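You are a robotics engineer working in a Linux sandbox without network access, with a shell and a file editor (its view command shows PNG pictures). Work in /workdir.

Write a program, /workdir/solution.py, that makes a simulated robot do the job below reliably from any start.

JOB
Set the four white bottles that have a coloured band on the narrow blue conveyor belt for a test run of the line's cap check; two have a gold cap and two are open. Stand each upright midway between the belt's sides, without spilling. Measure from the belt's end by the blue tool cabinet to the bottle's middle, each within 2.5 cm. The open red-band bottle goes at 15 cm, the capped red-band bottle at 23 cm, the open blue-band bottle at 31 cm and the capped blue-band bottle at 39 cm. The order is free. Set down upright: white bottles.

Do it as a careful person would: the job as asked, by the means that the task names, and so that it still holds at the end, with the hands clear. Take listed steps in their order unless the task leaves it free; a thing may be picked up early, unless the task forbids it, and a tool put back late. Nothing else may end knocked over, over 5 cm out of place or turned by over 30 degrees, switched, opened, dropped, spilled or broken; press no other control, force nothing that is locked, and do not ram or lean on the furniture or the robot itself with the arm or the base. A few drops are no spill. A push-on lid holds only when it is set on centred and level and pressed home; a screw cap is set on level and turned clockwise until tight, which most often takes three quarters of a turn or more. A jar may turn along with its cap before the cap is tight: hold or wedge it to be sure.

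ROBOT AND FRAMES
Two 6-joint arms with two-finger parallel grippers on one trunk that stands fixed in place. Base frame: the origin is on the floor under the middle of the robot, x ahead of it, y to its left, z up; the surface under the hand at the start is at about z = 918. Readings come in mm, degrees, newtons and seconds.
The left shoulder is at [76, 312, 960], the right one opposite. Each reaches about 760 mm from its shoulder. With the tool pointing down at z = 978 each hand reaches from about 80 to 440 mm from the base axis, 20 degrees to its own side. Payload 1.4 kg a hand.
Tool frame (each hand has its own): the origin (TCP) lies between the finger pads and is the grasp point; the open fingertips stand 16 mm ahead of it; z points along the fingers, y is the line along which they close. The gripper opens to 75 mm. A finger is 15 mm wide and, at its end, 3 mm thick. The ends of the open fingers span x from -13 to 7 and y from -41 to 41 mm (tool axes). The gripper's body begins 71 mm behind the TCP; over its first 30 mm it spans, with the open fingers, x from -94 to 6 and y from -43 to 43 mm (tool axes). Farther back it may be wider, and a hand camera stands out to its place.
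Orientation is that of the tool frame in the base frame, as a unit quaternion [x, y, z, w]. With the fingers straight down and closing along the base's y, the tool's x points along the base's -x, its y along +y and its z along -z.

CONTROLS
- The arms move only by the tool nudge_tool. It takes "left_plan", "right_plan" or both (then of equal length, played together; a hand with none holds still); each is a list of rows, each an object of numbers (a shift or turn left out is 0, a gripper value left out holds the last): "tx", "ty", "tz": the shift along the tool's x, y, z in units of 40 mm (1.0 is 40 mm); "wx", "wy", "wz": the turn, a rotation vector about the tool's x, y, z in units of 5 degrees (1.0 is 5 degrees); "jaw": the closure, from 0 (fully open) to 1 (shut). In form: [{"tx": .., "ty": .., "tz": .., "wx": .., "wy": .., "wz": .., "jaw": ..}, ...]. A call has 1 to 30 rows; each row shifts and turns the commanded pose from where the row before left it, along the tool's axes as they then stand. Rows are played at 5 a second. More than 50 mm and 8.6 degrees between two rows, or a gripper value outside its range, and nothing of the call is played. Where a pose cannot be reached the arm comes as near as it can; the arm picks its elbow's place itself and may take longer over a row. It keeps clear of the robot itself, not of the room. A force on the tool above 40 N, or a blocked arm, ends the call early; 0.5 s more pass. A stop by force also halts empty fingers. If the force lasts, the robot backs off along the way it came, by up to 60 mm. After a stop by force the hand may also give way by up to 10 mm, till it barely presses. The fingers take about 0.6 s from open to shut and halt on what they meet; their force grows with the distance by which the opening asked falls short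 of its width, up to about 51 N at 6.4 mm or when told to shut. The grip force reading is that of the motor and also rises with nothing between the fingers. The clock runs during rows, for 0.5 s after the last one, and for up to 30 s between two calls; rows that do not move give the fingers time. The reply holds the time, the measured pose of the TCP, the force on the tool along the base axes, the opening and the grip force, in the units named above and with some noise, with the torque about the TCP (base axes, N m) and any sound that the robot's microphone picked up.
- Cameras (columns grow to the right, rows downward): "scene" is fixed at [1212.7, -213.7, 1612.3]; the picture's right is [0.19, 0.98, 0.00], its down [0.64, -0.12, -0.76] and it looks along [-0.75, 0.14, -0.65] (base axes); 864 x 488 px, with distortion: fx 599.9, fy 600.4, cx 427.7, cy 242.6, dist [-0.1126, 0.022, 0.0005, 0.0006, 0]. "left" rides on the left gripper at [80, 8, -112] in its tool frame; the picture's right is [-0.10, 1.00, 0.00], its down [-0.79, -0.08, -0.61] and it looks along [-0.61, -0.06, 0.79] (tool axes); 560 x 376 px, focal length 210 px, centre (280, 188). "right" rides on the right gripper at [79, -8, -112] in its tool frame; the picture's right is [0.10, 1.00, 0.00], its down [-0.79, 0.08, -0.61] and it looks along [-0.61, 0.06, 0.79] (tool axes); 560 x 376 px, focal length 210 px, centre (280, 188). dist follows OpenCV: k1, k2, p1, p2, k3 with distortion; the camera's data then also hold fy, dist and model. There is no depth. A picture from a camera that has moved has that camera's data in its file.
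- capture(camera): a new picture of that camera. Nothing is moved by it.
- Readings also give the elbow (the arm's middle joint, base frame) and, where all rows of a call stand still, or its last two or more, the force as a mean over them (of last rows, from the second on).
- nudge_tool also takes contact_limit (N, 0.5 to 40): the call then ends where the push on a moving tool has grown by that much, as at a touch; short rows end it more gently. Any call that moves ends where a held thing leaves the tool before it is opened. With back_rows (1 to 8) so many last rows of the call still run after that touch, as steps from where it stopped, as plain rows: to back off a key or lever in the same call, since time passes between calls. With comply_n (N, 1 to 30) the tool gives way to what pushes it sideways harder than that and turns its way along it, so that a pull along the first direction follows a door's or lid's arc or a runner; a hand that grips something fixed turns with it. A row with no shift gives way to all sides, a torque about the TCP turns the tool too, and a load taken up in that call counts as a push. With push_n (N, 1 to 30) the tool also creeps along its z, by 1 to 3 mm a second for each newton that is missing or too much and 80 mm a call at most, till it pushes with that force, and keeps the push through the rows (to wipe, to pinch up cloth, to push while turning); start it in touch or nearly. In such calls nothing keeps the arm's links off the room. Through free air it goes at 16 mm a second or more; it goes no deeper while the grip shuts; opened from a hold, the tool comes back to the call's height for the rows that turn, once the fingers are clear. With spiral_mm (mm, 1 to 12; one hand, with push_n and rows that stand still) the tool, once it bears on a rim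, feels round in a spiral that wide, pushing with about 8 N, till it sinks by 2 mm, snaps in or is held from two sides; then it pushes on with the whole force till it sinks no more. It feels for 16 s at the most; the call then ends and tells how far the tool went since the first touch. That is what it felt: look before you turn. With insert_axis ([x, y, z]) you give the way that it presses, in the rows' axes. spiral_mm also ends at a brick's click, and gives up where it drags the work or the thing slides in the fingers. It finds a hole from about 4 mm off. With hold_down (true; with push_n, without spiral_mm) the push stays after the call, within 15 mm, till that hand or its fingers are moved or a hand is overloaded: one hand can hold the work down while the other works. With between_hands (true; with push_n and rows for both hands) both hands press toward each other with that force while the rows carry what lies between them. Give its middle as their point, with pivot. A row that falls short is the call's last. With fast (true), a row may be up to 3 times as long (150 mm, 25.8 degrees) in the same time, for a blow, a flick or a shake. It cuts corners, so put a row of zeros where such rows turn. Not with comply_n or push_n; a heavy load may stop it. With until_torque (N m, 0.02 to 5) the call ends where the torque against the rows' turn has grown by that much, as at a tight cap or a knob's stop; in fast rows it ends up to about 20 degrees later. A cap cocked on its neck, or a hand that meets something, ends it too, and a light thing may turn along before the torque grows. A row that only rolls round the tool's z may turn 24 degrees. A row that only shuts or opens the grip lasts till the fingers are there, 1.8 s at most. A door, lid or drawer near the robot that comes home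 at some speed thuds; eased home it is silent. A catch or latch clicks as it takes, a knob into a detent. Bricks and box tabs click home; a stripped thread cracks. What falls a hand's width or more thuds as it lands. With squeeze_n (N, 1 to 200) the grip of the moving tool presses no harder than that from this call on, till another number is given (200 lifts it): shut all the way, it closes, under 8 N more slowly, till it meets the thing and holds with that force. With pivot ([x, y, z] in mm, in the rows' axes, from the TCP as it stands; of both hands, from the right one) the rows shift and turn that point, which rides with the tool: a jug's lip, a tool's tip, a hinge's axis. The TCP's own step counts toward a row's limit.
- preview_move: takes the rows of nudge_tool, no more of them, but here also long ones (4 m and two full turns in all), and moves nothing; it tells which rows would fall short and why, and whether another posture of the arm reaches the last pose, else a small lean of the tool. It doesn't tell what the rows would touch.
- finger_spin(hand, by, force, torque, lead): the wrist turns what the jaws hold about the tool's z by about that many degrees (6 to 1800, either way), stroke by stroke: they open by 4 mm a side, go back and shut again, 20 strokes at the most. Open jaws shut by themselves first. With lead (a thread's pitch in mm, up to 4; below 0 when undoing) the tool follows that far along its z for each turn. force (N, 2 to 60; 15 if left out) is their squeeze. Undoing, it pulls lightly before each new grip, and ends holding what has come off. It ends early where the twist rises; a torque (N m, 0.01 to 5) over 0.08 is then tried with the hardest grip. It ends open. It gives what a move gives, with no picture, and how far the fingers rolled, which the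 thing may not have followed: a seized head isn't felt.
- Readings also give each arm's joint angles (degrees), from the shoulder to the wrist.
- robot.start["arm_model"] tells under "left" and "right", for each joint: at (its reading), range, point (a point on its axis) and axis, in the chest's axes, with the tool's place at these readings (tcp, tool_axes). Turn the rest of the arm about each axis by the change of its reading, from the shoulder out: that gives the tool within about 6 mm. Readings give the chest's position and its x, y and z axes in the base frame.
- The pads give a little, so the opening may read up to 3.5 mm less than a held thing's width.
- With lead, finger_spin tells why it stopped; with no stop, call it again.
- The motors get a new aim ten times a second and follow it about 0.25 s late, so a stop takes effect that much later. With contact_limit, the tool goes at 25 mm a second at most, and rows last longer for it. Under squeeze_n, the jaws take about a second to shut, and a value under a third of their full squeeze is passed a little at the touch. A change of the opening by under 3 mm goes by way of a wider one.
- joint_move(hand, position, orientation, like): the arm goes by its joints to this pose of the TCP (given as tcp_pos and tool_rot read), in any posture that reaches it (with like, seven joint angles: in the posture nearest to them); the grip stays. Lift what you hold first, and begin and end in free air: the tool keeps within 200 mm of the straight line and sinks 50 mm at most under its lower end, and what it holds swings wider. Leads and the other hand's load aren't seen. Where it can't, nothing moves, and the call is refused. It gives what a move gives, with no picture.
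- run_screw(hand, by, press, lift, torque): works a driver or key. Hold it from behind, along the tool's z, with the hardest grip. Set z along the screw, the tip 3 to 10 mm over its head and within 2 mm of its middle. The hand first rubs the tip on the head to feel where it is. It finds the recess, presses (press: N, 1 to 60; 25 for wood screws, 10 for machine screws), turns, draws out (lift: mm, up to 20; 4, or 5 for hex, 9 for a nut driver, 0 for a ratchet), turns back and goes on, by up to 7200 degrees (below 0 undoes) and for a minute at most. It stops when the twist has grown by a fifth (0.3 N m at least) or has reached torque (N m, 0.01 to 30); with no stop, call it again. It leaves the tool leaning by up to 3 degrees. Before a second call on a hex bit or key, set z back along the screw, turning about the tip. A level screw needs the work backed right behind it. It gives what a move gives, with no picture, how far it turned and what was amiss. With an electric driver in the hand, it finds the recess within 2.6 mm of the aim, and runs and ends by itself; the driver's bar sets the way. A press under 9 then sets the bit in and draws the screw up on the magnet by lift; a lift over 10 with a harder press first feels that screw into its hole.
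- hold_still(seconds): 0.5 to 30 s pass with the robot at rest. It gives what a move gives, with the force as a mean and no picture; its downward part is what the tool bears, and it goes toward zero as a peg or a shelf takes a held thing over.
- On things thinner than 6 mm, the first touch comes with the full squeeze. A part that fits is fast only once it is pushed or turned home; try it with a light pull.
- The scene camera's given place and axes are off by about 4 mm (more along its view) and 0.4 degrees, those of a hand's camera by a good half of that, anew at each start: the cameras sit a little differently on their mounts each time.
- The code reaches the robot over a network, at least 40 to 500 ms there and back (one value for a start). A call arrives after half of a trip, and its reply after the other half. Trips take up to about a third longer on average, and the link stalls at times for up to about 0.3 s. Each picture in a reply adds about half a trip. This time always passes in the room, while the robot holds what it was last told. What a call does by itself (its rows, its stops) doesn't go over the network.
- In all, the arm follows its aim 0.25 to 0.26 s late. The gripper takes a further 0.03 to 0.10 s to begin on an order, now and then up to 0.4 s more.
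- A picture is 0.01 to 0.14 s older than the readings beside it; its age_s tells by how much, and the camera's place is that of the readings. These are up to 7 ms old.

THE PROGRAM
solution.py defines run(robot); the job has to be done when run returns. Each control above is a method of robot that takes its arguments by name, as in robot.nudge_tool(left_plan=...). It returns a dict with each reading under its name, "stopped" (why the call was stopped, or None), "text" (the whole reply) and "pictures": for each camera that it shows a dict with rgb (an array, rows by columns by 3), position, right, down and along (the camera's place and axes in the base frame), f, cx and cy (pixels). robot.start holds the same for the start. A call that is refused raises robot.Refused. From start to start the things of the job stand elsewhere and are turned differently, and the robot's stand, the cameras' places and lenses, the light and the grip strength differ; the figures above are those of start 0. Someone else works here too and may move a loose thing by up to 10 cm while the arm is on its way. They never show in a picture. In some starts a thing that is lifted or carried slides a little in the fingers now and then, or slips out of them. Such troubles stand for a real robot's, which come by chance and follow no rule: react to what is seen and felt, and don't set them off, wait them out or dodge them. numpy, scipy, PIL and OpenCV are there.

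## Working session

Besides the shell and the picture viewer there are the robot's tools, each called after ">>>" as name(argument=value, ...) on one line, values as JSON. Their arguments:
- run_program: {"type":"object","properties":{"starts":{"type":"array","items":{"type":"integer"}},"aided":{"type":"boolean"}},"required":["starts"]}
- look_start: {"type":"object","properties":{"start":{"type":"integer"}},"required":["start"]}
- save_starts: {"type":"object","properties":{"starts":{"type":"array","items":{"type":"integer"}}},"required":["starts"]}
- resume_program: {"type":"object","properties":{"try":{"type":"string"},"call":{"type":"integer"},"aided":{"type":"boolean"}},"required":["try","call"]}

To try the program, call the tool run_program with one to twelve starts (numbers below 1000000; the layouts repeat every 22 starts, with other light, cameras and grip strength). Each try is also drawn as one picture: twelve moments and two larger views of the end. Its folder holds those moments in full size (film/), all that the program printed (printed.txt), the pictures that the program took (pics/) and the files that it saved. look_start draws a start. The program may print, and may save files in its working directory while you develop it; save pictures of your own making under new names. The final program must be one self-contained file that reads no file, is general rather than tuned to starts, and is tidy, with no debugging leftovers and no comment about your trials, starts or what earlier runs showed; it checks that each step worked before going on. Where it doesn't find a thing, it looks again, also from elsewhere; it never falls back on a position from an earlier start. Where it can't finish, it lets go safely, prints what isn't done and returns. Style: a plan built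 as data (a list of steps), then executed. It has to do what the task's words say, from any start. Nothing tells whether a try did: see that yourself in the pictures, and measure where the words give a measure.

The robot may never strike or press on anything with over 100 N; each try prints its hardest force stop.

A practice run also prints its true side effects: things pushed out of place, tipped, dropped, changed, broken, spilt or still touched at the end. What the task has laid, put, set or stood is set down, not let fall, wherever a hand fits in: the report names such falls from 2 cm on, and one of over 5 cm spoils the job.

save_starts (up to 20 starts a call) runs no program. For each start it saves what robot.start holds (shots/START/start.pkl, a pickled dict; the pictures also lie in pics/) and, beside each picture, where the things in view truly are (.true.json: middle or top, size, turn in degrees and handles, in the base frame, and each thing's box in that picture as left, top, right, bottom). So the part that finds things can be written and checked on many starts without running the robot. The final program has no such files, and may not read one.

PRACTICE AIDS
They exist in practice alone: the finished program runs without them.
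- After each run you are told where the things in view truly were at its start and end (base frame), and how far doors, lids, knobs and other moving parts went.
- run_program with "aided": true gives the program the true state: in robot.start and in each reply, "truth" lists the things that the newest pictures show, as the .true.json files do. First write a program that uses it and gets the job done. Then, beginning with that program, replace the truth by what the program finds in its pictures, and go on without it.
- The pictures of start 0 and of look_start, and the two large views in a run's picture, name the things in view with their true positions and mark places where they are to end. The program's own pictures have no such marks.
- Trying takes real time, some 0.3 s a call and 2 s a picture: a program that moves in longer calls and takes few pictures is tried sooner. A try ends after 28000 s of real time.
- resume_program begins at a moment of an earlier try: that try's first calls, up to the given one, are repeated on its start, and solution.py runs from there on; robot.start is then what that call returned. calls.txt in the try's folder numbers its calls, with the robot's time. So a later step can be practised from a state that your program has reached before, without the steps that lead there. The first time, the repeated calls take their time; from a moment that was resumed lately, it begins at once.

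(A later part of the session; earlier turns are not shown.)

```bash
cd /workdir && ls -la . dev dev/src && cat dev/src/a_head.py && cat dev/src/b_vision.py
```

```text
.:
total 32
drwxr-xr-x  7 agent agent 4096 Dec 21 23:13 .
drwxr-xr-x 22 root  root  4096 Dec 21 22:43 ..
drwxr-xr-x  3 agent agent 4096 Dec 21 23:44 dev
drwxr-xr-x  2 agent agent 4096 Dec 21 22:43 pics
drwxr-xr-x  5 agent agent 4096 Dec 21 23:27 runs
drwxr-xr-x 42 agent agent 4096 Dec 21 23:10 shots
-rw-r--r--  1 agent agent 3277 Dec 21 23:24 solution.py
drwxr-xr-x  3 agent agent 4096 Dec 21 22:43 start0

dev:
total 14892
drwxr-xr-x 3 agent agent    4096 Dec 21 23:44 .
drwxr-xr-x 7 agent agent    4096 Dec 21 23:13 ..
-rw-r--r-- 1 agent agent    1608 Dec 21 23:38 common.py
-rw-r--r-- 1 agent agent     775 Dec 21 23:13 kin0.py
-rw-r--r-- 1 agent agent    1924 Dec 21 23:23 manh.py
-rw-r--r-- 1 agent agent    1232 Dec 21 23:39 overlay.py
-rw-r--r-- 1 agent agent    1450 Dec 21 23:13 p1.py
-rw-r--r-- 1 agent agent    1500 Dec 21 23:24 p2.py
-rw-r--r-- 1 agent agent    1777 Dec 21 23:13 probe_lib.py
-rw-r--r-- 1 agent agent     488 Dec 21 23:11 sheet.py
-rw-r--r-- 1 agent agent 3493867 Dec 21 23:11 sheet_a.png
-rw-r--r-- 1 agent agent 3713962 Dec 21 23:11 sheet_b.png
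-rw-r--r-- 1 agent agent 3604783 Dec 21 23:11 sheet_c.png
-rw-r--r-- 1 agent agent 3709651 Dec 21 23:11 sheet_d.png
-rw-r--r-- 1 agent agent     358 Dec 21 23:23 showlog.py
-rw-r--r-- 1 agent agent     756 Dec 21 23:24 showlog2.py
drwxr-xr-x 2 agent agent    4096 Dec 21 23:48 src
-rw-r--r-- 1 agent agent    1938 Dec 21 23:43 t2.py
-rw-r--r-- 1 agent agent    1761 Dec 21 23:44 t3.py
-rw-r--r-- 1 agent agent     812 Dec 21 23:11 tab.py
-rw-r--r-- 1 agent agent    1335 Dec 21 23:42 test_scene.py
-rw-r--r-- 1 agent agent  649015 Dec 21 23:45 v.png

dev/src:
total 48
drwxr-xr-x 2 agent agent  4096 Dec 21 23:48 .
drwxr-xr-x 3 agent agent  4096 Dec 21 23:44 ..
-rw-r--r-- 1 agent agent  2633 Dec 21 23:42 a_head.py
-rw-r--r-- 1 agent agent 17150 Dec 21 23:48 b_vision.py
-rw-r--r-- 1 agent agent 13663 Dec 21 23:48 c_plan.py
"""Stand the four banded bottles on the conveyor belt for a test run of the cap check.

The belt and the bottles are found in the scene picture and in the hand's pictures. A plan, a
list of steps, is made from what was seen and then executed. Every step checks its own result;
when a check fails, the robot looks again and makes a new plan for what is left.

Lengths are in mm and angles in degrees. The belt's frame has its origin under the axis of the
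end roller: u runs along the belt, away from the cabinet, v across it, towards the robot.
"""
import itertools
from collections import namedtuple

import cv2
import numpy as np
from scipy import ndimage, optimize, sparse
from scipy.sparse.csgraph import dijkstra
from scipy.spatial.transform import Rotation

# ---------------------------------------------------------------- the job and its things

Kind = namedtuple("Kind", "colour capped")
GOALS = {Kind("red", False): 150.0, Kind("red", True): 230.0,
         Kind("blue", False): 310.0, Kind("blue", True): 390.0}

UP = np.array([0.0, 0.0, 1.0])
TABLE_Z, BELT_Z = 918.0, 920.0
BELT_HALF_WIDTH, ROLLER_RADIUS = 28.0, 20.0

BODY_RADIUS, NECK_RADIUS, CAP_RADIUS = 17.5, 11.3, 14.0
LABEL, BAND = (7.0, 67.6), (24.2, 38.2)     # lower and upper edge, above the bottle's foot
SHOULDER_HEIGHT, BOTTLE_HEIGHT = 76.0, 96.0


def name_of(kind):
    return f"{'capped' if kind.capped else 'open'} {kind.colour}-band bottle"


def unit(vectors):
    return vectors / np.maximum(np.linalg.norm(vectors, axis=-1, keepdims=True), 1e-9)


def level_direction(yaw):
    yaw = np.radians(yaw)
    return np.stack([np.cos(yaw), np.sin(yaw), np.zeros_like(yaw)], -1)


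def bearing(vectors):
    return np.degrees(np.arctan2(vectors[..., 1], vectors[..., 0]))


def turn(rotation_vector):
    return Rotation.from_rotvec(rotation_vector, degrees=True).as_matrix()


def turn_of(matrix):
    return Rotation.from_matrix(matrix).as_rotvec(degrees=True)


def grid(*axes):
    return np.stack(np.meshgrid(*axes, indexing="ij"), -1).reshape(-1, len(axes)).astype(float)


class Belt:
    """The belt's frame; heights stay those of the base frame."""

    def __init__(self, end, yaw):
        self.end, self.yaw = np.array([end[0], end[1], 0.0]), yaw
        self.axes = np.array([level_direction(yaw), level_direction(yaw - 90.0), UP])

    def to_base(self, points):
        return self.end + np.asarray(points, float) @ self.axes

    def from_base(self, points):
        return (np.asarray(points, float) - self.end) @ self.axes.T

    def shifted(self, along=0.0, across=0.0):
        return Belt(self.to_base([along, across, 0.0]), self.yaw)


# ---------------------------------------------------------------- pictures

class View:
    """A picture with its camera, and colour measures that don't depend on the light."""

    def __init__(self, picture):
        self.rgb = np.asarray(picture["rgb"], np.uint8)
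        self.position = np.array(picture["position"], float)
        self.axes = np.array([picture["right"], picture["down"], picture["along"]], float)
        self.focal = np.array([picture["f"], picture.get("fy", picture["f"])], float)
        self.centre = np.array([picture["cx"], picture["cy"]], float) - 0.5
        self.distortion = picture.get("dist")
        rgb = self.rgb.astype(np.float32)
        plain = rgb[(rgb.min(-1) > 40) & (rgb.max(-1) < 245)]
        if len(plain) > 1000:                                   # most of the room is grey
            rgb /= np.median(plain / plain.mean(-1, keepdims=True), axis=0)
        r, g, b = np.moveaxis(rgb, -1, 0)
        self.white, self.bright = rgb.min(-1), rgb.max(-1)
        self.tint = {"red": (r - np.maximum(g, b)) / (self.bright + 20),
                     "blue": (b - r) / (self.bright + 20)}
        self.belt = np.maximum(np.minimum(b - r, 2.2 * (g - r)), 0)
        self.belt_mask = ((self.belt > 0.25 * self.bright + 8) & (self.bright > 70)
                          & (g - r > 0.5 * (b - r))).astype(np.float32)

    def project(self, points):
        """Pixels of base-frame points; NaN for those that the lens cannot show."""
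        local = (points - self.position) @ self.axes.T
        xy = local[..., :2] / np.where(local[..., 2:] > 5, local[..., 2:], np.nan)
        if self.distortion is not None:
            k1, k2, p1, p2, k3 = self.distortion
            x, y = xy[..., 0], xy[..., 1]
            r2 = x * x + y * y
            gain = np.where(r2 < 2, 1 + r2 * (k1 + r2 * (k2 + r2 * k3)), np.nan)
            xy = np.stack([x * gain + 2 * p1 * x * y + p2 * (r2 + 2 * x * x),
                           y * gain + p1 * (r2 + 2 * y * y) + 2 * p2 * x * y], -1)
        return xy * self.focal + self.centre

    @staticmethod
    def sample(channel, pixels):
        """Values of a channel at these pixels; NaN outside the picture."""
        pixels = np.nan_to_num(pixels, nan=-9.0)
        return ndimage.map_coordinates(channel, [pixels[..., 1], pixels[..., 0]], order=1, cval=np.nan)

    def rotate(self, rotation, pivot):
        self.axes = self.axes @ rotation.T
        self.position = pivot + rotation @ (self.position - pivot)


def mean_seen(values, default=0.0):
    """Mean over the last axis of what lies inside the picture."""
    count = np.isfinite(values).sum(-1)
    return np.where(count > 0, np.nansum(values, -1) / np.maximum(count, 1), default)


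def room_rotation(view, belt_yaw, hidden, spread):
    """The small turn that lines up the picture's straight edges with the room's three axes.

    It is looked for within some three times `spread` degrees. Edges inside the outline of
    the points `hidden`, the hand's own, are left out.
    """
    grey = cv2.cvtColor(view.rgb, cv2.COLOR_RGB2GRAY)
    found = cv2.createLineSegmentDetector().detect(grey)[0]
    if found is None:
        return np.eye(3)
    ends = found.reshape(-1, 2, 2).astype(float)
    outline = view.project(hidden)
    outline = cv2.convexHull(outline[np.isfinite(outline).all(1)].astype(np.float32))
    length = np.linalg.norm(ends[:, 0] - ends[:, 1], axis=1)
    keep = (length > 14) & np.array([cv2.pointPolygonTest(outline, tuple(middle), True) < -4
                                     for middle in ends.mean(1)])
    ends, length = ends[keep], length[keep]
    rays = np.concatenate([(ends - view.centre) / view.focal, np.ones((len(ends), 2, 1))], -1) @ view.axes
    normals = unit(np.cross(rays[:, 0], rays[:, 1]))
    room = Belt(np.zeros(3), belt_yaw).axes
    steps = np.arange(-3 * spread, 3 * spread + 0.1, 1.0)
    guesses = grid(steps, steps, steps)
    misfit = np.abs(room @ turn(guesses) @ normals.T).min(1)
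    support = np.exp(-(misfit / 0.015) ** 2) @ length - 25 * (guesses ** 2).sum(1) / spread ** 2
    rotation = turn(guesses[support.argmax()])
    for scale in (0.02, 0.015, 0.01, 0.01, 0.008, 0.008):
        turned = normals @ rotation.T
        axis = room[np.abs(turned @ room.T).argmin(1)]
        residual = (turned * axis).sum(1)
        slope = np.radians(np.cross(turned, axis))
        weight = np.minimum(length, 100) ** 2 / (1 + (residual / scale) ** 2) ** 2 / 0.3 ** 2
        normal_matrix = slope.T @ (slope * weight[:, None]) + np.eye(3) / spread ** 2
        gradient = slope.T @ (weight * residual) + turn_of(rotation) / spread ** 2
        rotation = turn(-np.linalg.solve(normal_matrix, gradient)) @ rotation
    return rotation


def find_edges(view, channel, points, tangents, falling, reach, signed=True):
    """Where `channel` drops most steeply across an expected edge, towards `falling`.

    Gives the edge's normals in the picture, the offsets along them and the contrast found.
    """
    pixels = view.project(points)
    normals = unit(view.project(points + tangents) - pixels)[:, ::-1] * [1, -1]
    normals *= np.sign(((view.project(points + falling) - pixels) * normals).sum(1))[:, None]
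    offsets = np.arange(-reach - 2.0, reach + 2.1, 0.5)
    profiles = view.sample(channel, pixels[:, None] + offsets[:, None] * normals[:, None])
    drop = np.nan_to_num(profiles[:, :-4] - profiles[:, 4:])
    drop = np.where(np.reshape(signed, (-1, 1)), drop, np.abs(drop))
    offsets = offsets[2:-2]
    best = (drop * np.exp(-0.5 * (offsets / (1.5 * reach)) ** 2))[:, 2:-2].argmax(1) + 2
    before, peak, after = (drop[np.arange(len(drop)), best + k] for k in (-2, 0, 2))
    shift = np.clip(0.5 * (after - before) / np.maximum(2 * peak - before - after, 1e-6), -1, 1)
    return np.nan_to_num(normals), offsets[best] + shift, np.maximum(peak, 0)


def robust_step(slopes, offsets, weights, state, spread, scale):
    """Least-squares change of `state` that outliers don't pull on; `spread` is its prior."""
    step, prior = np.zeros(len(state)), 1 / np.square(spread)
    for width in (3 * scale, 2 * scale, scale, scale):
        trust = weights / (1 + ((offsets - slopes @ step) / width) ** 2) ** 2
        normal_matrix = slopes.T @ (slopes * trust[:, None]) + np.diag(prior)
        step = np.linalg.solve(normal_matrix, slopes.T @ (trust * offsets) - prior * state)
    return step, offsets - slopes @ step, np.sqrt(np.diag(np.linalg.inv(normal_matrix)))


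def pixel_slopes(view, points, normals, motions):
    """How far each edge point moves along its normal for each of these small motions."""
    pixels = view.project(points)
    return np.nan_to_num(np.stack([((view.project(points + 0.1 * motion) - pixels) * normals).sum(1) / 0.1
                                   for motion in motions], 1))


# ---------------------------------------------------------------- bottles in a picture

Sighting = namedtuple("Sighting", "colour gold foot axis quality height_doubt")


def on_bottle(view, feet, axes, spots):
    """Points (height, radius, angle from the side that faces the camera) on bottles."""
    feet, axes = np.broadcast_arrays(np.atleast_2d(feet), np.atleast_2d(axes))
    side = unit(np.cross(axes, view.position - feet))
    front = np.cross(side, axes)
    height, radius, angle = spots[:, 0], spots[:, 1], np.radians(spots[:, 2])
    local = np.stack([radius * np.cos(angle), radius * np.sin(angle), height], 1)
    return feet[:, None] + local @ np.stack([front, side, axes], 1)


def band_scores(view, feet, axes):
    """By colour, how much the picture looks like a banded bottle at each of these poses."""
    def pixels(heights, radius, angles):
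        return view.project(on_bottle(view, feet, axes, grid(heights, [radius], angles)))

    def tinted(colour, where, default=0.0):
        return mean_seen(np.clip(view.sample(view.tint[colour], where) / 0.35, 0, 1), default)

    band = pixels([BAND[0] + 3, BAND[1] - 3], BODY_RADIUS, [-52, -24, 0, 24, 52])
    upper = pixels([BAND[1] + 6, LABEL[1] - 5], BODY_RADIUS, [-45, 0, 45])
    lower = pixels([BAND[0] - 7], BODY_RADIUS, [-45, 0, 45])
    beside = pixels([np.mean(BAND)], BODY_RADIUS + 5, [-90, 90])
    glass = pixels([LABEL[1] + 5], BODY_RADIUS - 1.5, [-35, 0, 35])
    paper = mean_seen(view.sample(view.white, upper))
    dark = np.clip((paper - mean_seen(view.sample(view.bright, glass), 255)) / (0.4 * paper + 10), 0, 1)
    whole = np.isfinite(view.sample(view.white, band)).mean(-1)
    return {colour: whole * dark * (tinted(colour, band) - 0.7 * tinted(colour, upper)
                                    - 0.5 * tinted(colour, lower) - 0.25 * tinted(colour, beside))
            for colour in view.tint}


def gold_share(view, foot, axis):
    """From 0 for a dark open neck to 1 for a bright cap."""
    def median(channel, spots):
        values = view.sample(channel, view.project(on_bottle(view, foot, axis, spots)))
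        return np.median(values[np.isfinite(values)]) if np.isfinite(values).any() else np.nan

    top = median(view.white, grid([85, 88, 91], [NECK_RADIUS], [-40, -20, 0, 20, 40]))
    paper = median(view.white, grid([44, 54, 63], [BODY_RADIUS], [-40, -20, 0, 20, 40]))
    return float(np.nan_to_num(np.clip((top / (paper + 1) - 0.28) / 0.2, 0, 1), nan=0.5))


def bottle_edges(view, foot, axis, capped):
    """The edges of label and band and the bottle's outline, as find_edges takes them."""
    distance = np.linalg.norm(np.cross(axis, view.position - foot))
    rings = grid(LABEL + BAND, [BODY_RADIUS], np.linspace(-62, 62, 15))
    darker_above = np.isin(rings[:, 0], (LABEL[1], BAND[0]))
    top_radius = CAP_RADIUS if capped else NECK_RADIUS
    outline = np.vstack([grid([11, 16, 21, 27, 30, 33, 36, 43, 49, 55, 61], [BODY_RADIUS], [-1, 1]),
                         grid([84, 87, 90], [top_radius], [-1, 1])])
    outline[:, 2] *= np.degrees(np.arccos(np.minimum(outline[:, 1] / distance, 1)))
    dark_inside = ((outline[:, 0] > BAND[0]) & (outline[:, 0] < BAND[1])) | (outline[:, 1] == NECK_RADIUS)
    spots = np.vstack([rings, outline])
    tangent = np.vstack([np.tile([0, 0, 3.0], (len(rings), 1)), np.tile([1.0, 0, 0], (len(outline), 1))])
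    falling = np.vstack([np.outer(np.where(darker_above, 1, -1), [1.0, 0, 0]),
                         np.tile([0, -1.0, 0], (len(outline), 1))])
    points, along, across = (on_bottle(view, foot, axis, spots + d)[0] for d in (0, tangent, falling))
    return points, along - points, across - points, np.r_[np.ones(len(rings), bool), dark_inside], len(rings)


def fit_bottle(view, colour, foot, axis=UP, height_spread=0.1, tilt_spread=0.01):
    """Refine a bottle's pose on its edges; a spread tells how far height or tilt may be off."""
    first_middle, first_axis = foot + 40 * axis, axis
    sideways = unit(np.cross(axis, view.position - foot))
    tilt_axes = np.array([sideways, np.cross(sideways, axis)])
    spread = np.array([30, 30, height_spread, tilt_spread, tilt_spread, 0.3])
    state = np.zeros(6)                                         # shift, tilt, glare of the white
    pixels_per_mm = view.focal[0] / np.linalg.norm(first_middle - view.position)
    for reach_mm in (4.0, 3.0, 2.0, 1.5, 1.5):
        capped = gold_share(view, foot, axis) > 0.5
        points, tangents, falling, signed, on_rings = bottle_edges(view, foot, axis, capped)
        reach = max(1.5, round(2 * reach_mm * pixels_per_mm) / 2)
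        normals, offsets, contrast = find_edges(view, view.white, points, tangents, falling, reach, signed)
        strength = np.clip(contrast / (0.6 * np.percentile(contrast, 75) + 5), 0, 1) ** 2
        arms = points - (first_middle + state[:3])
        motions = list(np.eye(3)) + [np.radians(np.cross(about, arms)) for about in tilt_axes]
        slopes = np.column_stack([pixel_slopes(view, points, normals, motions), signed])
        step, residuals, doubt = robust_step(slopes, offsets - state[5] * signed, strength / 0.5 ** 2,
                                             state, spread, reach / 3)
        state += step
        axis = turn(state[3:5] @ tilt_axes) @ first_axis
        foot = first_middle + state[:3] - 40 * axis
    agreeing = (np.abs(residuals) < 0.6 + 0.2 * pixels_per_mm) & (strength > 0.2)
    return Sighting(colour, gold_share(view, foot, axis), foot, axis, agreeing[:on_rings].mean(), doubt[2])


def find_bottles(view, feet, axes=UP, **spreads):
    """The banded bottles that the picture shows at any of these poses, the clearest first."""
    feet, axes = np.broadcast_arrays(feet, axes)
    middles = on_bottle(view, feet, axes, np.array([[np.mean(BAND), BODY_RADIUS, 0]]))[:, 0]
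    sightings = []
    for colour, tint in view.tint.items():
        nearby = np.flatnonzero(view.sample(cv2.dilate(tint, np.ones((7, 7))), view.project(middles)) > 0.25)
        if not len(nearby):
            continue
        scores = band_scores(view, feet[nearby], axes[nearby])[colour]
        rays = unit(middles[nearby] - view.position)
        for _ in range(5):
            best = scores.argmax()
            if scores[best] < 0.3:
                break
            sighting = fit_bottle(view, colour, feet[nearby[best]], axes[nearby[best]], **spreads)
            if sighting.quality > 0.4:
                sightings.append(sighting)
            off_ray = np.linalg.norm(np.cross(middles[nearby[best]] - view.position, rays), axis=1)
            scores[off_ray < 15] = 0
    distinct = []
    for sighting in sorted(sightings, key=lambda s: -s.quality):
        if all(np.linalg.norm(sighting.foot - other.foot) > 25 for other in distinct):
            distinct.append(sighting)
    return distinct


# ---------------------------------------------------------------- the belt in a picture

BeltFit = namedtuple("BeltFit", "belt height both_sides")
BELT_GLARE = 0.75               # pixels by which the bright belt spreads over its dark sides


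def find_belt_line(view):
    """The strip of belt colour as wide as the belt, as a frame whose end is not yet known."""
    floor = grid(np.arange(100, 1200, 4), np.arange(-1100, 1100, 4), [BELT_Z])
    blue = floor[view.sample(view.belt_mask, view.project(floor)) > 0.5]
    strip = np.r_[np.full(7, -1.0), np.ones(14), np.full(7, -1.0)]
    best_count, best = 700, None                                # 700 cells are 20 cm of belt
    for yaw in np.arange(-175.0, -5.0, 0.5):
        counts, borders = np.histogram(blue @ level_direction(yaw + 90), np.arange(200, 1200, 4))
        response = np.convolve(counts, strip, "same")
        if response.max() > best_count:
            best_count = response.max()
            best = Belt(borders[response.argmax()] * level_direction(yaw + 90), yaw)
    return best


def fit_belt(view, belt, along, height=BELT_Z, height_spread=0.1, yaw_spread=0.01):
    """Fit the belt's two sides at the places `along`; None if too little of them is seen."""
    spots = grid(along, [-BELT_HALF_WIDTH, BELT_HALF_WIDTH], [height])
    state, middle = np.zeros(4), np.mean(along)                 # across, up, yaw, glare
    spread = np.array([20.0, height_spread, yaw_spread, 0.03 if height_spread > 1 else 0.3])
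    motions = [belt.axes[1], UP, np.radians(middle - spots[:, :1]) * belt.axes[1]]
    outward = np.sign(spots[:, 1:2]) * belt.axes[1]
    for reach in (16.0, 6.0, 3.0, 2.5):
        points = belt.to_base(spots) + sum(amount * motion for amount, motion in zip(state, motions))
        normals, offsets, contrast = find_edges(view, view.belt, points, belt.axes[0], outward, reach)
        strength = np.clip(contrast / (0.6 * np.percentile(contrast, 90) + 10), 0, 1) ** 2
        slopes = np.column_stack([pixel_slopes(view, points, normals, motions), np.ones(len(points))])
        step, residuals, _ = robust_step(slopes, offsets - BELT_GLARE - state[3], strength / 0.5 ** 2,
                                         state, spread, reach / 4)
        state += step
    support = ((np.abs(residuals) < 1.0) & (strength > 0.25)).reshape(-1, 2).sum(0)
    if support.sum() < 14:
        return None
    end = belt.to_base([0.0, state[0] + np.radians(state[2]) * middle, 0.0])
    return BeltFit(Belt(end, belt.yaw + state[2]), height + state[1], support.min() >= 6)


def find_belt_end(view, belt):
    """How far along this frame the belt's end roller lies, or None if the picture cuts it off."""
    along = np.arange(-1200.0, 1200.0, 1.0)
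    lanes = view.project(belt.to_base(grid(along, np.linspace(-20, 20, 9), [BELT_Z]))).reshape(len(along), -1, 2)
    blue = np.nan_to_num(view.sample(view.belt_mask, lanes)) > 0.5
    covered = ndimage.binary_opening(blue.sum(1) >= 3, np.ones(8))
    pieces, count = ndimage.label(ndimage.binary_closing(covered, np.ones(160)))
    if not count:
        return None
    first = np.flatnonzero(pieces == 1 + np.bincount(pieces[covered])[1:].argmax())[0]
    if not np.isfinite(view.sample(view.belt, lanes[max(first - 12, 0)])).all():
        return None
    camera = belt.from_base(view.position)
    slope = np.arctan2(camera[2] - BELT_Z, camera[0] - along[first])
    return along[first] + ROLLER_RADIUS * np.tan(min(slope, 1.3) / 2)   # the ray grazes the roller
```

```bash
cd /workdir && cat dev/src/c_plan.py && cat dev/common.py && cat dev/probe_lib.py && cat dev/test_scene.py
```

```text
# ---------------------------------------------------------------- the arm and its surroundings

# A stance is the row [x, y, z, yaw, pitch]: the TCP, and the way the fingers point while they
# close along a level line. Pitch counts downwards.
Pose = namedtuple("Pose", "position rotation")

UPPER_ARM, FOREARM, FOREARM_BEND = 264.0, 252.2, 13.76
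SHOULDER_OFFSET, WRIST_LENGTH = 20.0, 74.0
WRIST_IN_TOOL = np.array([-44.0, 0.0, -166.2])
LONGEST_STRETCH = 513.0         # from shoulder to wrist, a little short of a straight arm
FULL_GAP, RELEASE_GAP = 75.0, 60.0

# The conveyor station's fixed parts in the belt's frame: u from, u to, v from, v to, top.
FIXTURES = {"table": (-130, 2500, -600, 395, 914), "end stop": (-48, -28, -48, 48, 952),
            "end rail": (-110, -70, -110, 395, 935), "photo sensor": (66, 94, 32, 74, 970),
            "control panel": (12, 483, -270, -68, 976), "counter": (148, 268, -135, -78, 1017),
            "panel switches": (30, 460, -250, -100, 1015), "gate": (412, 502, 46, 70, 964),
            "gate handle": (440, 456, 50, 66, 1046), "lamp base": (528, 732, 138, 362, 940),
            "lamp switch": (544, 580, 162, 198, 966), "lamp": (528, 732, 308, 362, 1134),
            "cap tester": (790, 1000, 70, 340, 1100)}


def tool_rotation(yaw, pitch):
    pitch = np.radians(pitch)[..., None]
    along = np.cos(pitch) * level_direction(yaw) - np.sin(pitch) * UP
    closing = level_direction(yaw + 90.0)
    return np.stack([np.cross(closing, along), closing, along], -1)


def pose_of(stance):
    return Pose(stance[..., :3], tool_rotation(stance[..., 3], stance[..., 4]))


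def stance_of(pose):
    yaw = bearing(np.cross(pose.rotation[:, 1], UP))
    along = pose.rotation[:, 2]
    return np.r_[pose.position, yaw, np.degrees(np.arctan2(-along[2], along @ level_direction(yaw)))]


def backed_off(stance, back, up):
    moved = np.array(stance, float)
    moved[..., :3] += np.asarray(up)[..., None] * UP - back * level_direction(moved[..., 3])
    return moved


def hand_spheres(gap):
    """Fingers, gripper and camera as rows of x, y, z, radius in the tool frame."""
    fingers = [(x, side * (gap / 2 + thickness - 3), z, 4)
               for side in (-1, 1)
               for z, thickness, xs in ((13, 4, (3, -9)), (-8, 8, (3, -18)), (-28, 14, (3, -16, -35)),
                                        (-48, 20, (3, -24, -50)), (-68, 24, (3, -22, -46, -70)))
               for x in xs]
    body = [(x, y, -88, 21) for x in (-14, -44, -74) for y in (-30, 0, 30)]
    camera = [(x, 0, -123, 13) for x in (5, 25, 45, 65)] + [(86, y, -120, 14) for y in (-8, 8)]
    return np.array(fingers + body + camera + [(-44, 0, -125, 34), (-44, 0, -160, 36), (-105, 0, -166, 38)], float)


def bottle_spheres(foot, axis):
    rim = unit(np.cross(axis, level_direction(np.arange(15.0, 360.0, 60.0))))
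    return np.array([np.r_[foot + 5 * axis + 13 * out, 5] for out in rim]
                    + [np.r_[foot + height * axis, BODY_RADIUS] for height in (20, 40, 60, 80)])


class Arm:
    """Reach and link positions of one arm, for tool poses as its motors read them."""

    def __init__(self, start, side):
        self.base = np.array(start["arm_model"][side]["point"][0]) * [1, 1, 0] + start["chest position"]

    def azimuth(self, points):
        return bearing(points[..., :3] - self.base)

    def solve(self, pose):
        """The stretch from shoulder to wrist, the least room left in a joint, and the links' spheres."""
        along = pose.rotation[..., 2]
        centre = pose.position + pose.rotation @ WRIST_IN_TOOL
        out = unit((centre - self.base) * [1, 1, 0])
        pointing = unit((along * out).sum(-1, keepdims=True) * out + along * UP)
        wrist, shoulder = centre - WRIST_LENGTH * pointing, self.base + SHOULDER_OFFSET * out
        stretch = np.linalg.norm(wrist - shoulder, axis=-1)
        span = np.clip(stretch, 20, UPPER_ARM + FOREARM)
        upper = (np.arctan2((wrist - shoulder)[..., 2], ((wrist - shoulder) * out).sum(-1))
                 + np.arccos(np.minimum((UPPER_ARM ** 2 + span ** 2 - FOREARM ** 2) / (2 * UPPER_ARM * span), 1)))
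        elbow = shoulder + UPPER_ARM * (np.cos(upper)[..., None] * out + np.sin(upper)[..., None] * UP)

        def elevation(vectors):
            return np.degrees(np.arctan2(vectors[..., 2], (vectors * out).sum(-1)))

        def angle(a, b):
            return np.degrees(np.arccos(np.clip((a * b).sum(-1), -1, 1)))

        forearm = elevation(wrist - elbow) - FOREARM_BEND
        room = np.min([178 - np.degrees(upper), 175 - np.degrees(upper) + forearm,
                       88 - np.abs(forearm - elevation(pointing)), 88 - angle(along, pointing),
                       118 - angle(pose.rotation[..., 0], np.cross(np.cross(UP, out), pointing)),
                       90 - np.abs(bearing(out)), np.linalg.norm((centre - self.base)[..., :2], axis=-1) - 50], axis=0)
        bracket = elbow + 55 * (np.cos(np.radians(forearm))[..., None] * UP - np.sin(np.radians(forearm))[..., None] * out)
        points = ([shoulder + share * (elbow - shoulder) for share in np.linspace(0.3, 1, 6)]
                  + [bracket + share * (wrist - bracket) for share in np.linspace(0.1, 1, 6)] + [(wrist + centre) / 2])
        radii = np.broadcast_to(np.array([32] * 5 + [42] + [32] * 5 + [40, 38])[:, None], stretch.shape + (13, 1))
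        return stretch, room, np.concatenate([np.stack(points, -2), radii], -1)


def placed_spheres(spheres, pose):
    centres = pose.position[..., None, :] + spheres[:, :3] @ np.swapaxes(pose.rotation, -1, -2)
    return np.concatenate([centres, np.broadcast_to(spheres[:, 3:], centres.shape[:-1] + (1,))], -1)


class Space:
    """What the working arm has to keep clear of: the station and the rest of the robot."""

    def __init__(self, belt, arm, twist, other_arm_spheres):
        self.belt, self.arm, self.twist, self.other_arm_spheres = belt, arm, twist, other_arm_spheres
        self.fixtures = [((u0 + u1) / 2, (v0 + v1) / 2, (u1 - u0) / 2, (v1 - v0) / 2, 0, top)
                         for u0, u1, v0, v1, top in FIXTURES.values()]
        self.fixtures += [self.column(np.zeros(3), 45, 2000), self.column(arm.base, 55, arm.base[2] + 35)]

    def column(self, position, radius, top):
        return (*self.belt.from_base(position)[:2], 0, 0, radius, top)

    def reach(self, stances):
        position, rotation = pose_of(stances)
        return self.arm.solve(Pose(position, rotation @ self.twist.T))

    def reachable(self, stances):
        stretch, room, _ = self.reach(stances)
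        return (stretch < LONGEST_STRETCH) & (room > 2)

    def clearances(self, stances, carried, bottle_feet, sag=0.0):
        """For each stance, the distance to all that is fixed, and then to each of these bottles."""
        spheres = np.concatenate([placed_spheres(carried, pose_of(stances)), self.reach(stances)[2]], -2)
        u, v, z = np.moveaxis(self.belt.from_base(spheres[..., :3]).astype(np.float32), -1, 0)
        radii = spheres[..., 3].astype(np.float32)

        def distance(shape):
            middle_u, middle_v, half_u, half_v, rounding, top = map(np.float32, shape)
            beside = np.hypot(np.maximum(np.abs(u - middle_u) - half_u, 0),
                              np.maximum(np.abs(v - middle_v) - half_v, 0)) - rounding
            return (np.hypot(np.maximum(beside, 0), np.maximum(z - top - np.float32(sag), 0)) - radii).min(-1)

        fixed = [distance(shape) for shape in self.fixtures]
        for *centre, radius in self.other_arm_spheres:
            if np.linalg.norm(stances[..., :3] - centre, axis=-1).min(initial=np.inf) < 300:
                fixed.append((np.linalg.norm(spheres[..., :3] - centre, axis=-1) - radii - radius).min(-1))
        bottles = [distance(self.column(foot, BODY_RADIUS, foot[2] + BOTTLE_HEIGHT)) for foot in bottle_feet]
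        return np.stack([np.min(fixed, axis=0)] + bottles, -1)


# ---------------------------------------------------------------- planning

Move = namedtuple("Move", "kind grip pick place spot")  # spot: where it goes, in the belt's frame
Grip = namedtuple("Grip", "height depth cost")          # depth: how far the TCP passes the axis

# The camera hangs under the hand, so the flat hand of a long reach has to take a bottle high up.
GRIPS = (Grip(50.0, 3.0, 0.0), Grip(59.0, 2.0, 12.0), Grip(85.0, 0.0, 60.0), Grip(85.0, -5.0, 75.0))
PITCHES = np.arange(10.0, 56.0, 2.5)
PICK_YAWS, PLACE_YAWS = np.arange(-70.0, 71.0, 10.0), np.arange(-30.0, 31.0, 6.0)
STAND_OFF, LIFT, HOVER = 45.0, 35.0, 15.0
LEAST_CLEARANCE, AMPLE_CLEARANCE, SAG = 9.0, 32.0, 10.0
# The goals count from where the belt's flat top ends, but the belt reaches 2 cm farther round its
# roller. The first aim suits both measures; the others, given with their cost, save reach.
AIMS = ((-6.0, 0.0), (0.0, 15.0), (7.0, 50.0))


def crowding_cost(clearance):
    return np.where(clearance < LEAST_CLEARANCE, np.inf, np.maximum(AMPLE_CLEARANCE - clearance, 0) ** 2 / 3)


def holding_stance(feet, grip, yaw, pitch):
    """The stance that holds a bottle standing at `feet` with this grip."""
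    position = feet + grip.height * UP + grip.depth * level_direction(yaw)
    return np.concatenate([position, np.stack(np.broadcast_arrays(yaw, pitch), -1)], -1)


def stand_off(stance):
    """Behind a standing bottle, as high above it as still lets the camera see its label."""
    pitch = np.radians(stance[..., 4])
    camera_height = stance[..., 2] - TABLE_Z + 112 * np.sin(pitch) - 80 * np.cos(pitch)
    in_view = (STAND_OFF + 110) * np.tan(pitch) + LABEL[0] - camera_height
    return backed_off(stance, STAND_OFF, np.clip(in_view, 20, 45))


def hand_options(space, feet, extra_costs, yaws, gap, lift, bottle_feet):
    """Ways to hold a bottle that stands at one of `feet`, indexed by grip, pitch and choice.

    Gives their stances, their costs, and their clearances on the way in and out.
    """
    pitch, index, yaw = grid(PITCHES, np.arange(len(feet)), yaws).reshape(len(PITCHES), -1, 3).transpose(2, 0, 1)
    feet, extra_costs = np.asarray(feet)[index.astype(int)], np.asarray(extra_costs)[index.astype(int)]
    stances = np.array([holding_stance(feet, grip, space.arm.azimuth(feet) + yaw, pitch) for grip in GRIPS])
    way = np.array([stances + share * (stand_off(stances) - stances) for share in (0, 0.33, 0.67, 1)])
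    usable = space.reachable(way).all(0) & space.reachable(backed_off(stances, 0, lift))
    clearances = np.zeros(stances.shape[:-1] + (1 + len(bottle_feet),))
    clearances[usable] = space.clearances(way[:, usable], hand_spheres(gap), bottle_feet).min(0)
    strain = np.maximum(space.reach(stances)[0] - 492, 0) ** 2 / 10
    return stances, np.where(usable, extra_costs + strain + (yaw / 12) ** 2, np.inf), clearances


def best_move(kind, picks, places, present, belt):
    """The cheapest way to take a bottle and set it down among the obstacles numbered `present`."""
    costs = [cost + crowding_cost(clearances[..., present].min(-1)) for _, cost, clearances in (picks, places)]
    total = costs[0].min(-1) + costs[1].min(-1) + np.add.outer([g.cost for g in GRIPS], np.abs(PITCHES - 42) / 2)
    chosen = np.unravel_index(total.argmin(), total.shape)
    pick, place = (options[0][chosen][cost[chosen].argmin()] for options, cost in zip((picks, places), costs))
    grip = GRIPS[chosen[0]]
    return total[chosen], Move(kind, grip, pick, place, belt.from_base(backed_off(place, grip.depth, -grip.height)[:3]))


def plan_moves(space, feet, waiting):
    """The order and the grips for the waiting bottles: as many as can be moved, with the most room."""
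    goals = {kind: [space.belt.to_base([GOALS[kind] + aim, 0, BELT_Z]) for aim, _ in AIMS] for kind in waiting}
    obstacles = list(feet.values()) + [goals[kind][0] for kind in waiting]
    options = {kind: (hand_options(space, [feet[kind]], [0], PICK_YAWS, FULL_GAP, LIFT, obstacles),
                      hand_options(space, goals[kind], [cost for _, cost in AIMS], PLACE_YAWS, RELEASE_GAP,
                                   HOVER, obstacles)) for kind in waiting}
    plans = []
    for order in itertools.permutations(waiting):
        moves, total = [], 0.0
        column = {kind: 1 + i for i, kind in enumerate(feet)}
        for kind in order:
            present = [0] + [i for other, i in column.items() if other != kind]
            cost, move = best_move(kind, *options[kind], present, space.belt)
            if not np.isfinite(cost):
                break
            moves.append(move)
            total += cost
            column[kind] = 1 + len(feet) + waiting.index(kind)
        plans.append((-len(moves), total, moves))
    return min(plans, key=lambda plan: plan[:2])[2]


def plan_path(space, start, goal, carried, bottle_feet, height_cost):
    """Corners of a way from one stance to another, over or round what is between; None if there is none."""
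    span = goal - start
    sideways = unit(np.cross(UP, span[:3]))
    ways = []
    for rise, swerve, pull, (early, late) in itertools.product(
            (0, 25, 55, 90, 140), (0, -50, 50, -110, 110), (0, 1), ((0, 1), (0, 0.3), (0.7, 1))):
        height = min(start[2], goal[2]) + rise
        corners = np.array([start, start, (start + goal) / 2, goal, goal])
        corners[1:4, 2] = np.maximum(corners[1:4, 2], height)
        corners[2, :3] += swerve * sideways
        corners[1:4, 3:] = start[3:] + np.outer([early, (early + late) / 2, late], span[3:])
        for corner in corners[[1, 3]] if pull else ():
            corner[:3] -= rise * level_direction(space.arm.azimuth(corner))
        ways.append(corners)
    ways = np.array(ways)
    return ways
import pickle,json,sys,numpy as np,cv2
from scipy.spatial.transform import Rotation as Ro
np.set_printoptions(precision=1,suppress=True,linewidth=200)
def load(s): return pickle.load(open(f'/workdir/shots/{s}/start.pkl','rb'))
def truth(s):
    T={}
    for s2 in {s,s%22}:
      for c in ['scene','right','left']:
        for t in json.load(open(f'/workdir/shots/{s2}/pics/000_{c}.true.json'))['things']:
            T[(t['name'],tuple(t.get('centre',t.get('top',[]))))]=t
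    return list(T.values())
def line(things):
    b=[t for t in things if t['name'].startswith("belt's")][0]
    a=np.radians(b['yaw']+90);u=np.array([np.cos(a),np.sin(a),0]);v=np.array([u[1],-u[0],0])
    o=np.array(b['top'])-290*u;o[2]=0
    return o,u,v
def tbottles(things):
    out={}
    caps=[t['centre'] for t in things if t['name']=='gold cap']
    for t in things:
        if t['name'] in('reject bottle','sample bottle'):
            c=np.array(t['centre']);cap=any(np.linalg.norm(c-k)<48 for k in caps)
            out[('red' if t['name'][0]=='r' else 'blue',cap)]=c
    return out
def proj(p,X):
    C=np.array([p['right'],p['down'],p['along']]);Y=(np.asarray(X,float)-p['position'])@C.T
    x,y=Y[...,0]/Y[...,2],Y[...,1]/Y[...,2]
    if 'dist' in p:
        k1,k2,p1,p2,k3=p['dist'];r=x*x+y*y;g=1+r*(k1+r*(k2+r*k3))
        x,y=x*g+2*p1*x*y+p2*(r+2*x*x),y*g+p1*(r+2*y*y)+2*p2*x*y
    return np.stack([p['f']*x+p['cx']-.5,p.get('fy',p['f'])*y+p['cy']-.5],-1)
def corrected(p,tcp,R):
    q=dict(p)
    for k in('right','down','along'): q[k]=R@p[k]
    q['position']=np.array(tcp)+R@(p['position']-np.array(tcp));return q
import pickle, numpy as np
from scipy.spatial.transform import Rotation as Ro
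np.set_printoptions(precision=1,suppress=True,linewidth=200)
def frame(yaw,pitch):
    y,p=np.radians([yaw,pitch])
    z=np.array([np.cos(p)*np.cos(y),np.cos(p)*np.sin(y),-np.sin(p)])
    yy=np.array([-np.sin(y),np.cos(y),0])
    return np.column_stack([np.cross(yy,z),yy,z])
class P:
    def __init__(s,robot,hand):
        s.r=robot;s.h=hand;s.log=[('start',None,robot.start)];s.last=robot.start
        s.p,s.R=s.meas()
    def meas(s):
        return np.array(s.last[s.h+'_tcp_pos']),Ro.from_quat(s.last[s.h+'_tool_rot']).as_matrix()
    def note(s,tag,rep):
        s.last=rep;s.log.append((tag,(s.p.copy(),s.R.copy()),rep))
        p,R=s.meas()
        print(tag,'t',rep['t'],'cmd',s.p,'err',p-s.p,'rot',np.degrees(Ro.from_matrix(R@s.R.T).as_rotvec()),'F',rep[s.h+'_ft_force'],'gap',rep[s.h+'_finger_gap'],rep[s.h+'_grasp_force'],rep['stopped'],list(rep.get('pictures',{})))
    def go(s,tag,p,R,jaw=None,step=25,rest=0,**kw):
        p=np.array(p,float);rv=Ro.from_matrix(s.R.T@R).as_rotvec()
        n=int(max(1,np.ceil(np.linalg.norm(p-s.p)/step),np.ceil(np.degrees(np.linalg.norm(rv))/6)))
        rows=[];Rk=s.R
        for i in range(n):
            t=Rk.T@(p-s.p)/n/40;w=np.degrees(rv)/n/5
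            row=dict(zip(['tx','ty','tz','wx','wy','wz'],map(float,[*t,*w])))
            if jaw is not None: row['jaw']=jaw
            rows.append(row);Rk=Rk@Ro.from_rotvec(rv/n).as_matrix()
        rows+=[{'tx':0.0}]*rest
        s.p,s.R=p,R
        rep=s.r.nudge_tool(**{s.h+'_plan':rows},**kw);s.note(tag,rep);return rep
    def cap(s,c):
        rep=s.r.capture(camera=c);s.log.append(('cap',(s.p.copy(),s.R.copy()),rep));return rep
    def save(s): pickle.dump(s.log,open('log.pkl','wb'))
import sys,time;sys.path.insert(0,'/workdir/dev')
from common import *
exec(open('/workdir/dev/src/a_head.py').read()+open('/workdir/dev/src/b_vision.py').read())
np.set_printoptions(precision=0)
import os
starts=[int(a) for a in sys.argv[1:]] or sorted(int(s) for s in os.listdir('/workdir/shots'))
for s in starts:
    d=load(s);T=truth(s);o,u,v=line(T);tb=tbottles(T);t0=time.time()
    view=View(d['pictures']['scene']);b=find_belt_line(view)
    if b is None: print(s,'NO BELT');continue
    e=find_belt_end(view,b)
    b=b.shifted(e if e is not None else b.from_base(o)[0])
    b,z,n=fit_belt(view,b,np.arange(0,900,8.),yaw_spread=1)
    e2=find_belt_end(view,b)
    if e2 is not None: b=b.shifted(e2)
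    S=find_bottles(view,b.to_base(grid(np.arange(-60,600,3),np.arange(-30,410,3),[TABLE_Z])))
    out=[]
    for g in S:
        k=min(tb,key=lambda k:np.linalg.norm(tb[k][:2]-g.foot[:2]));err=g.foot-tb[k]
        ok=k[0]==g.colour and k[1]==(g.gold>.5) and np.linalg.norm(err[:2])<30
        rel=b.from_base(g.foot)[:2]-[(tb[k]-o)@u,(tb[k]-o)@v]
        out.append(f"{'' if ok else 'BAD'}{rel}q{g.quality:.1f}g{g.gold:.1f}")
    print(s,'end',None if e2 is None else round((b.end-o)@u),'v',round((b.to_base([270,0,0])-o)@v),'yaw %.1f'%(b.yaw-bearing(u)+360*(b.yaw-bearing(u)<-180)),n,'|',len(S),*out,'%.1fs'%(time.time()-t0))
```

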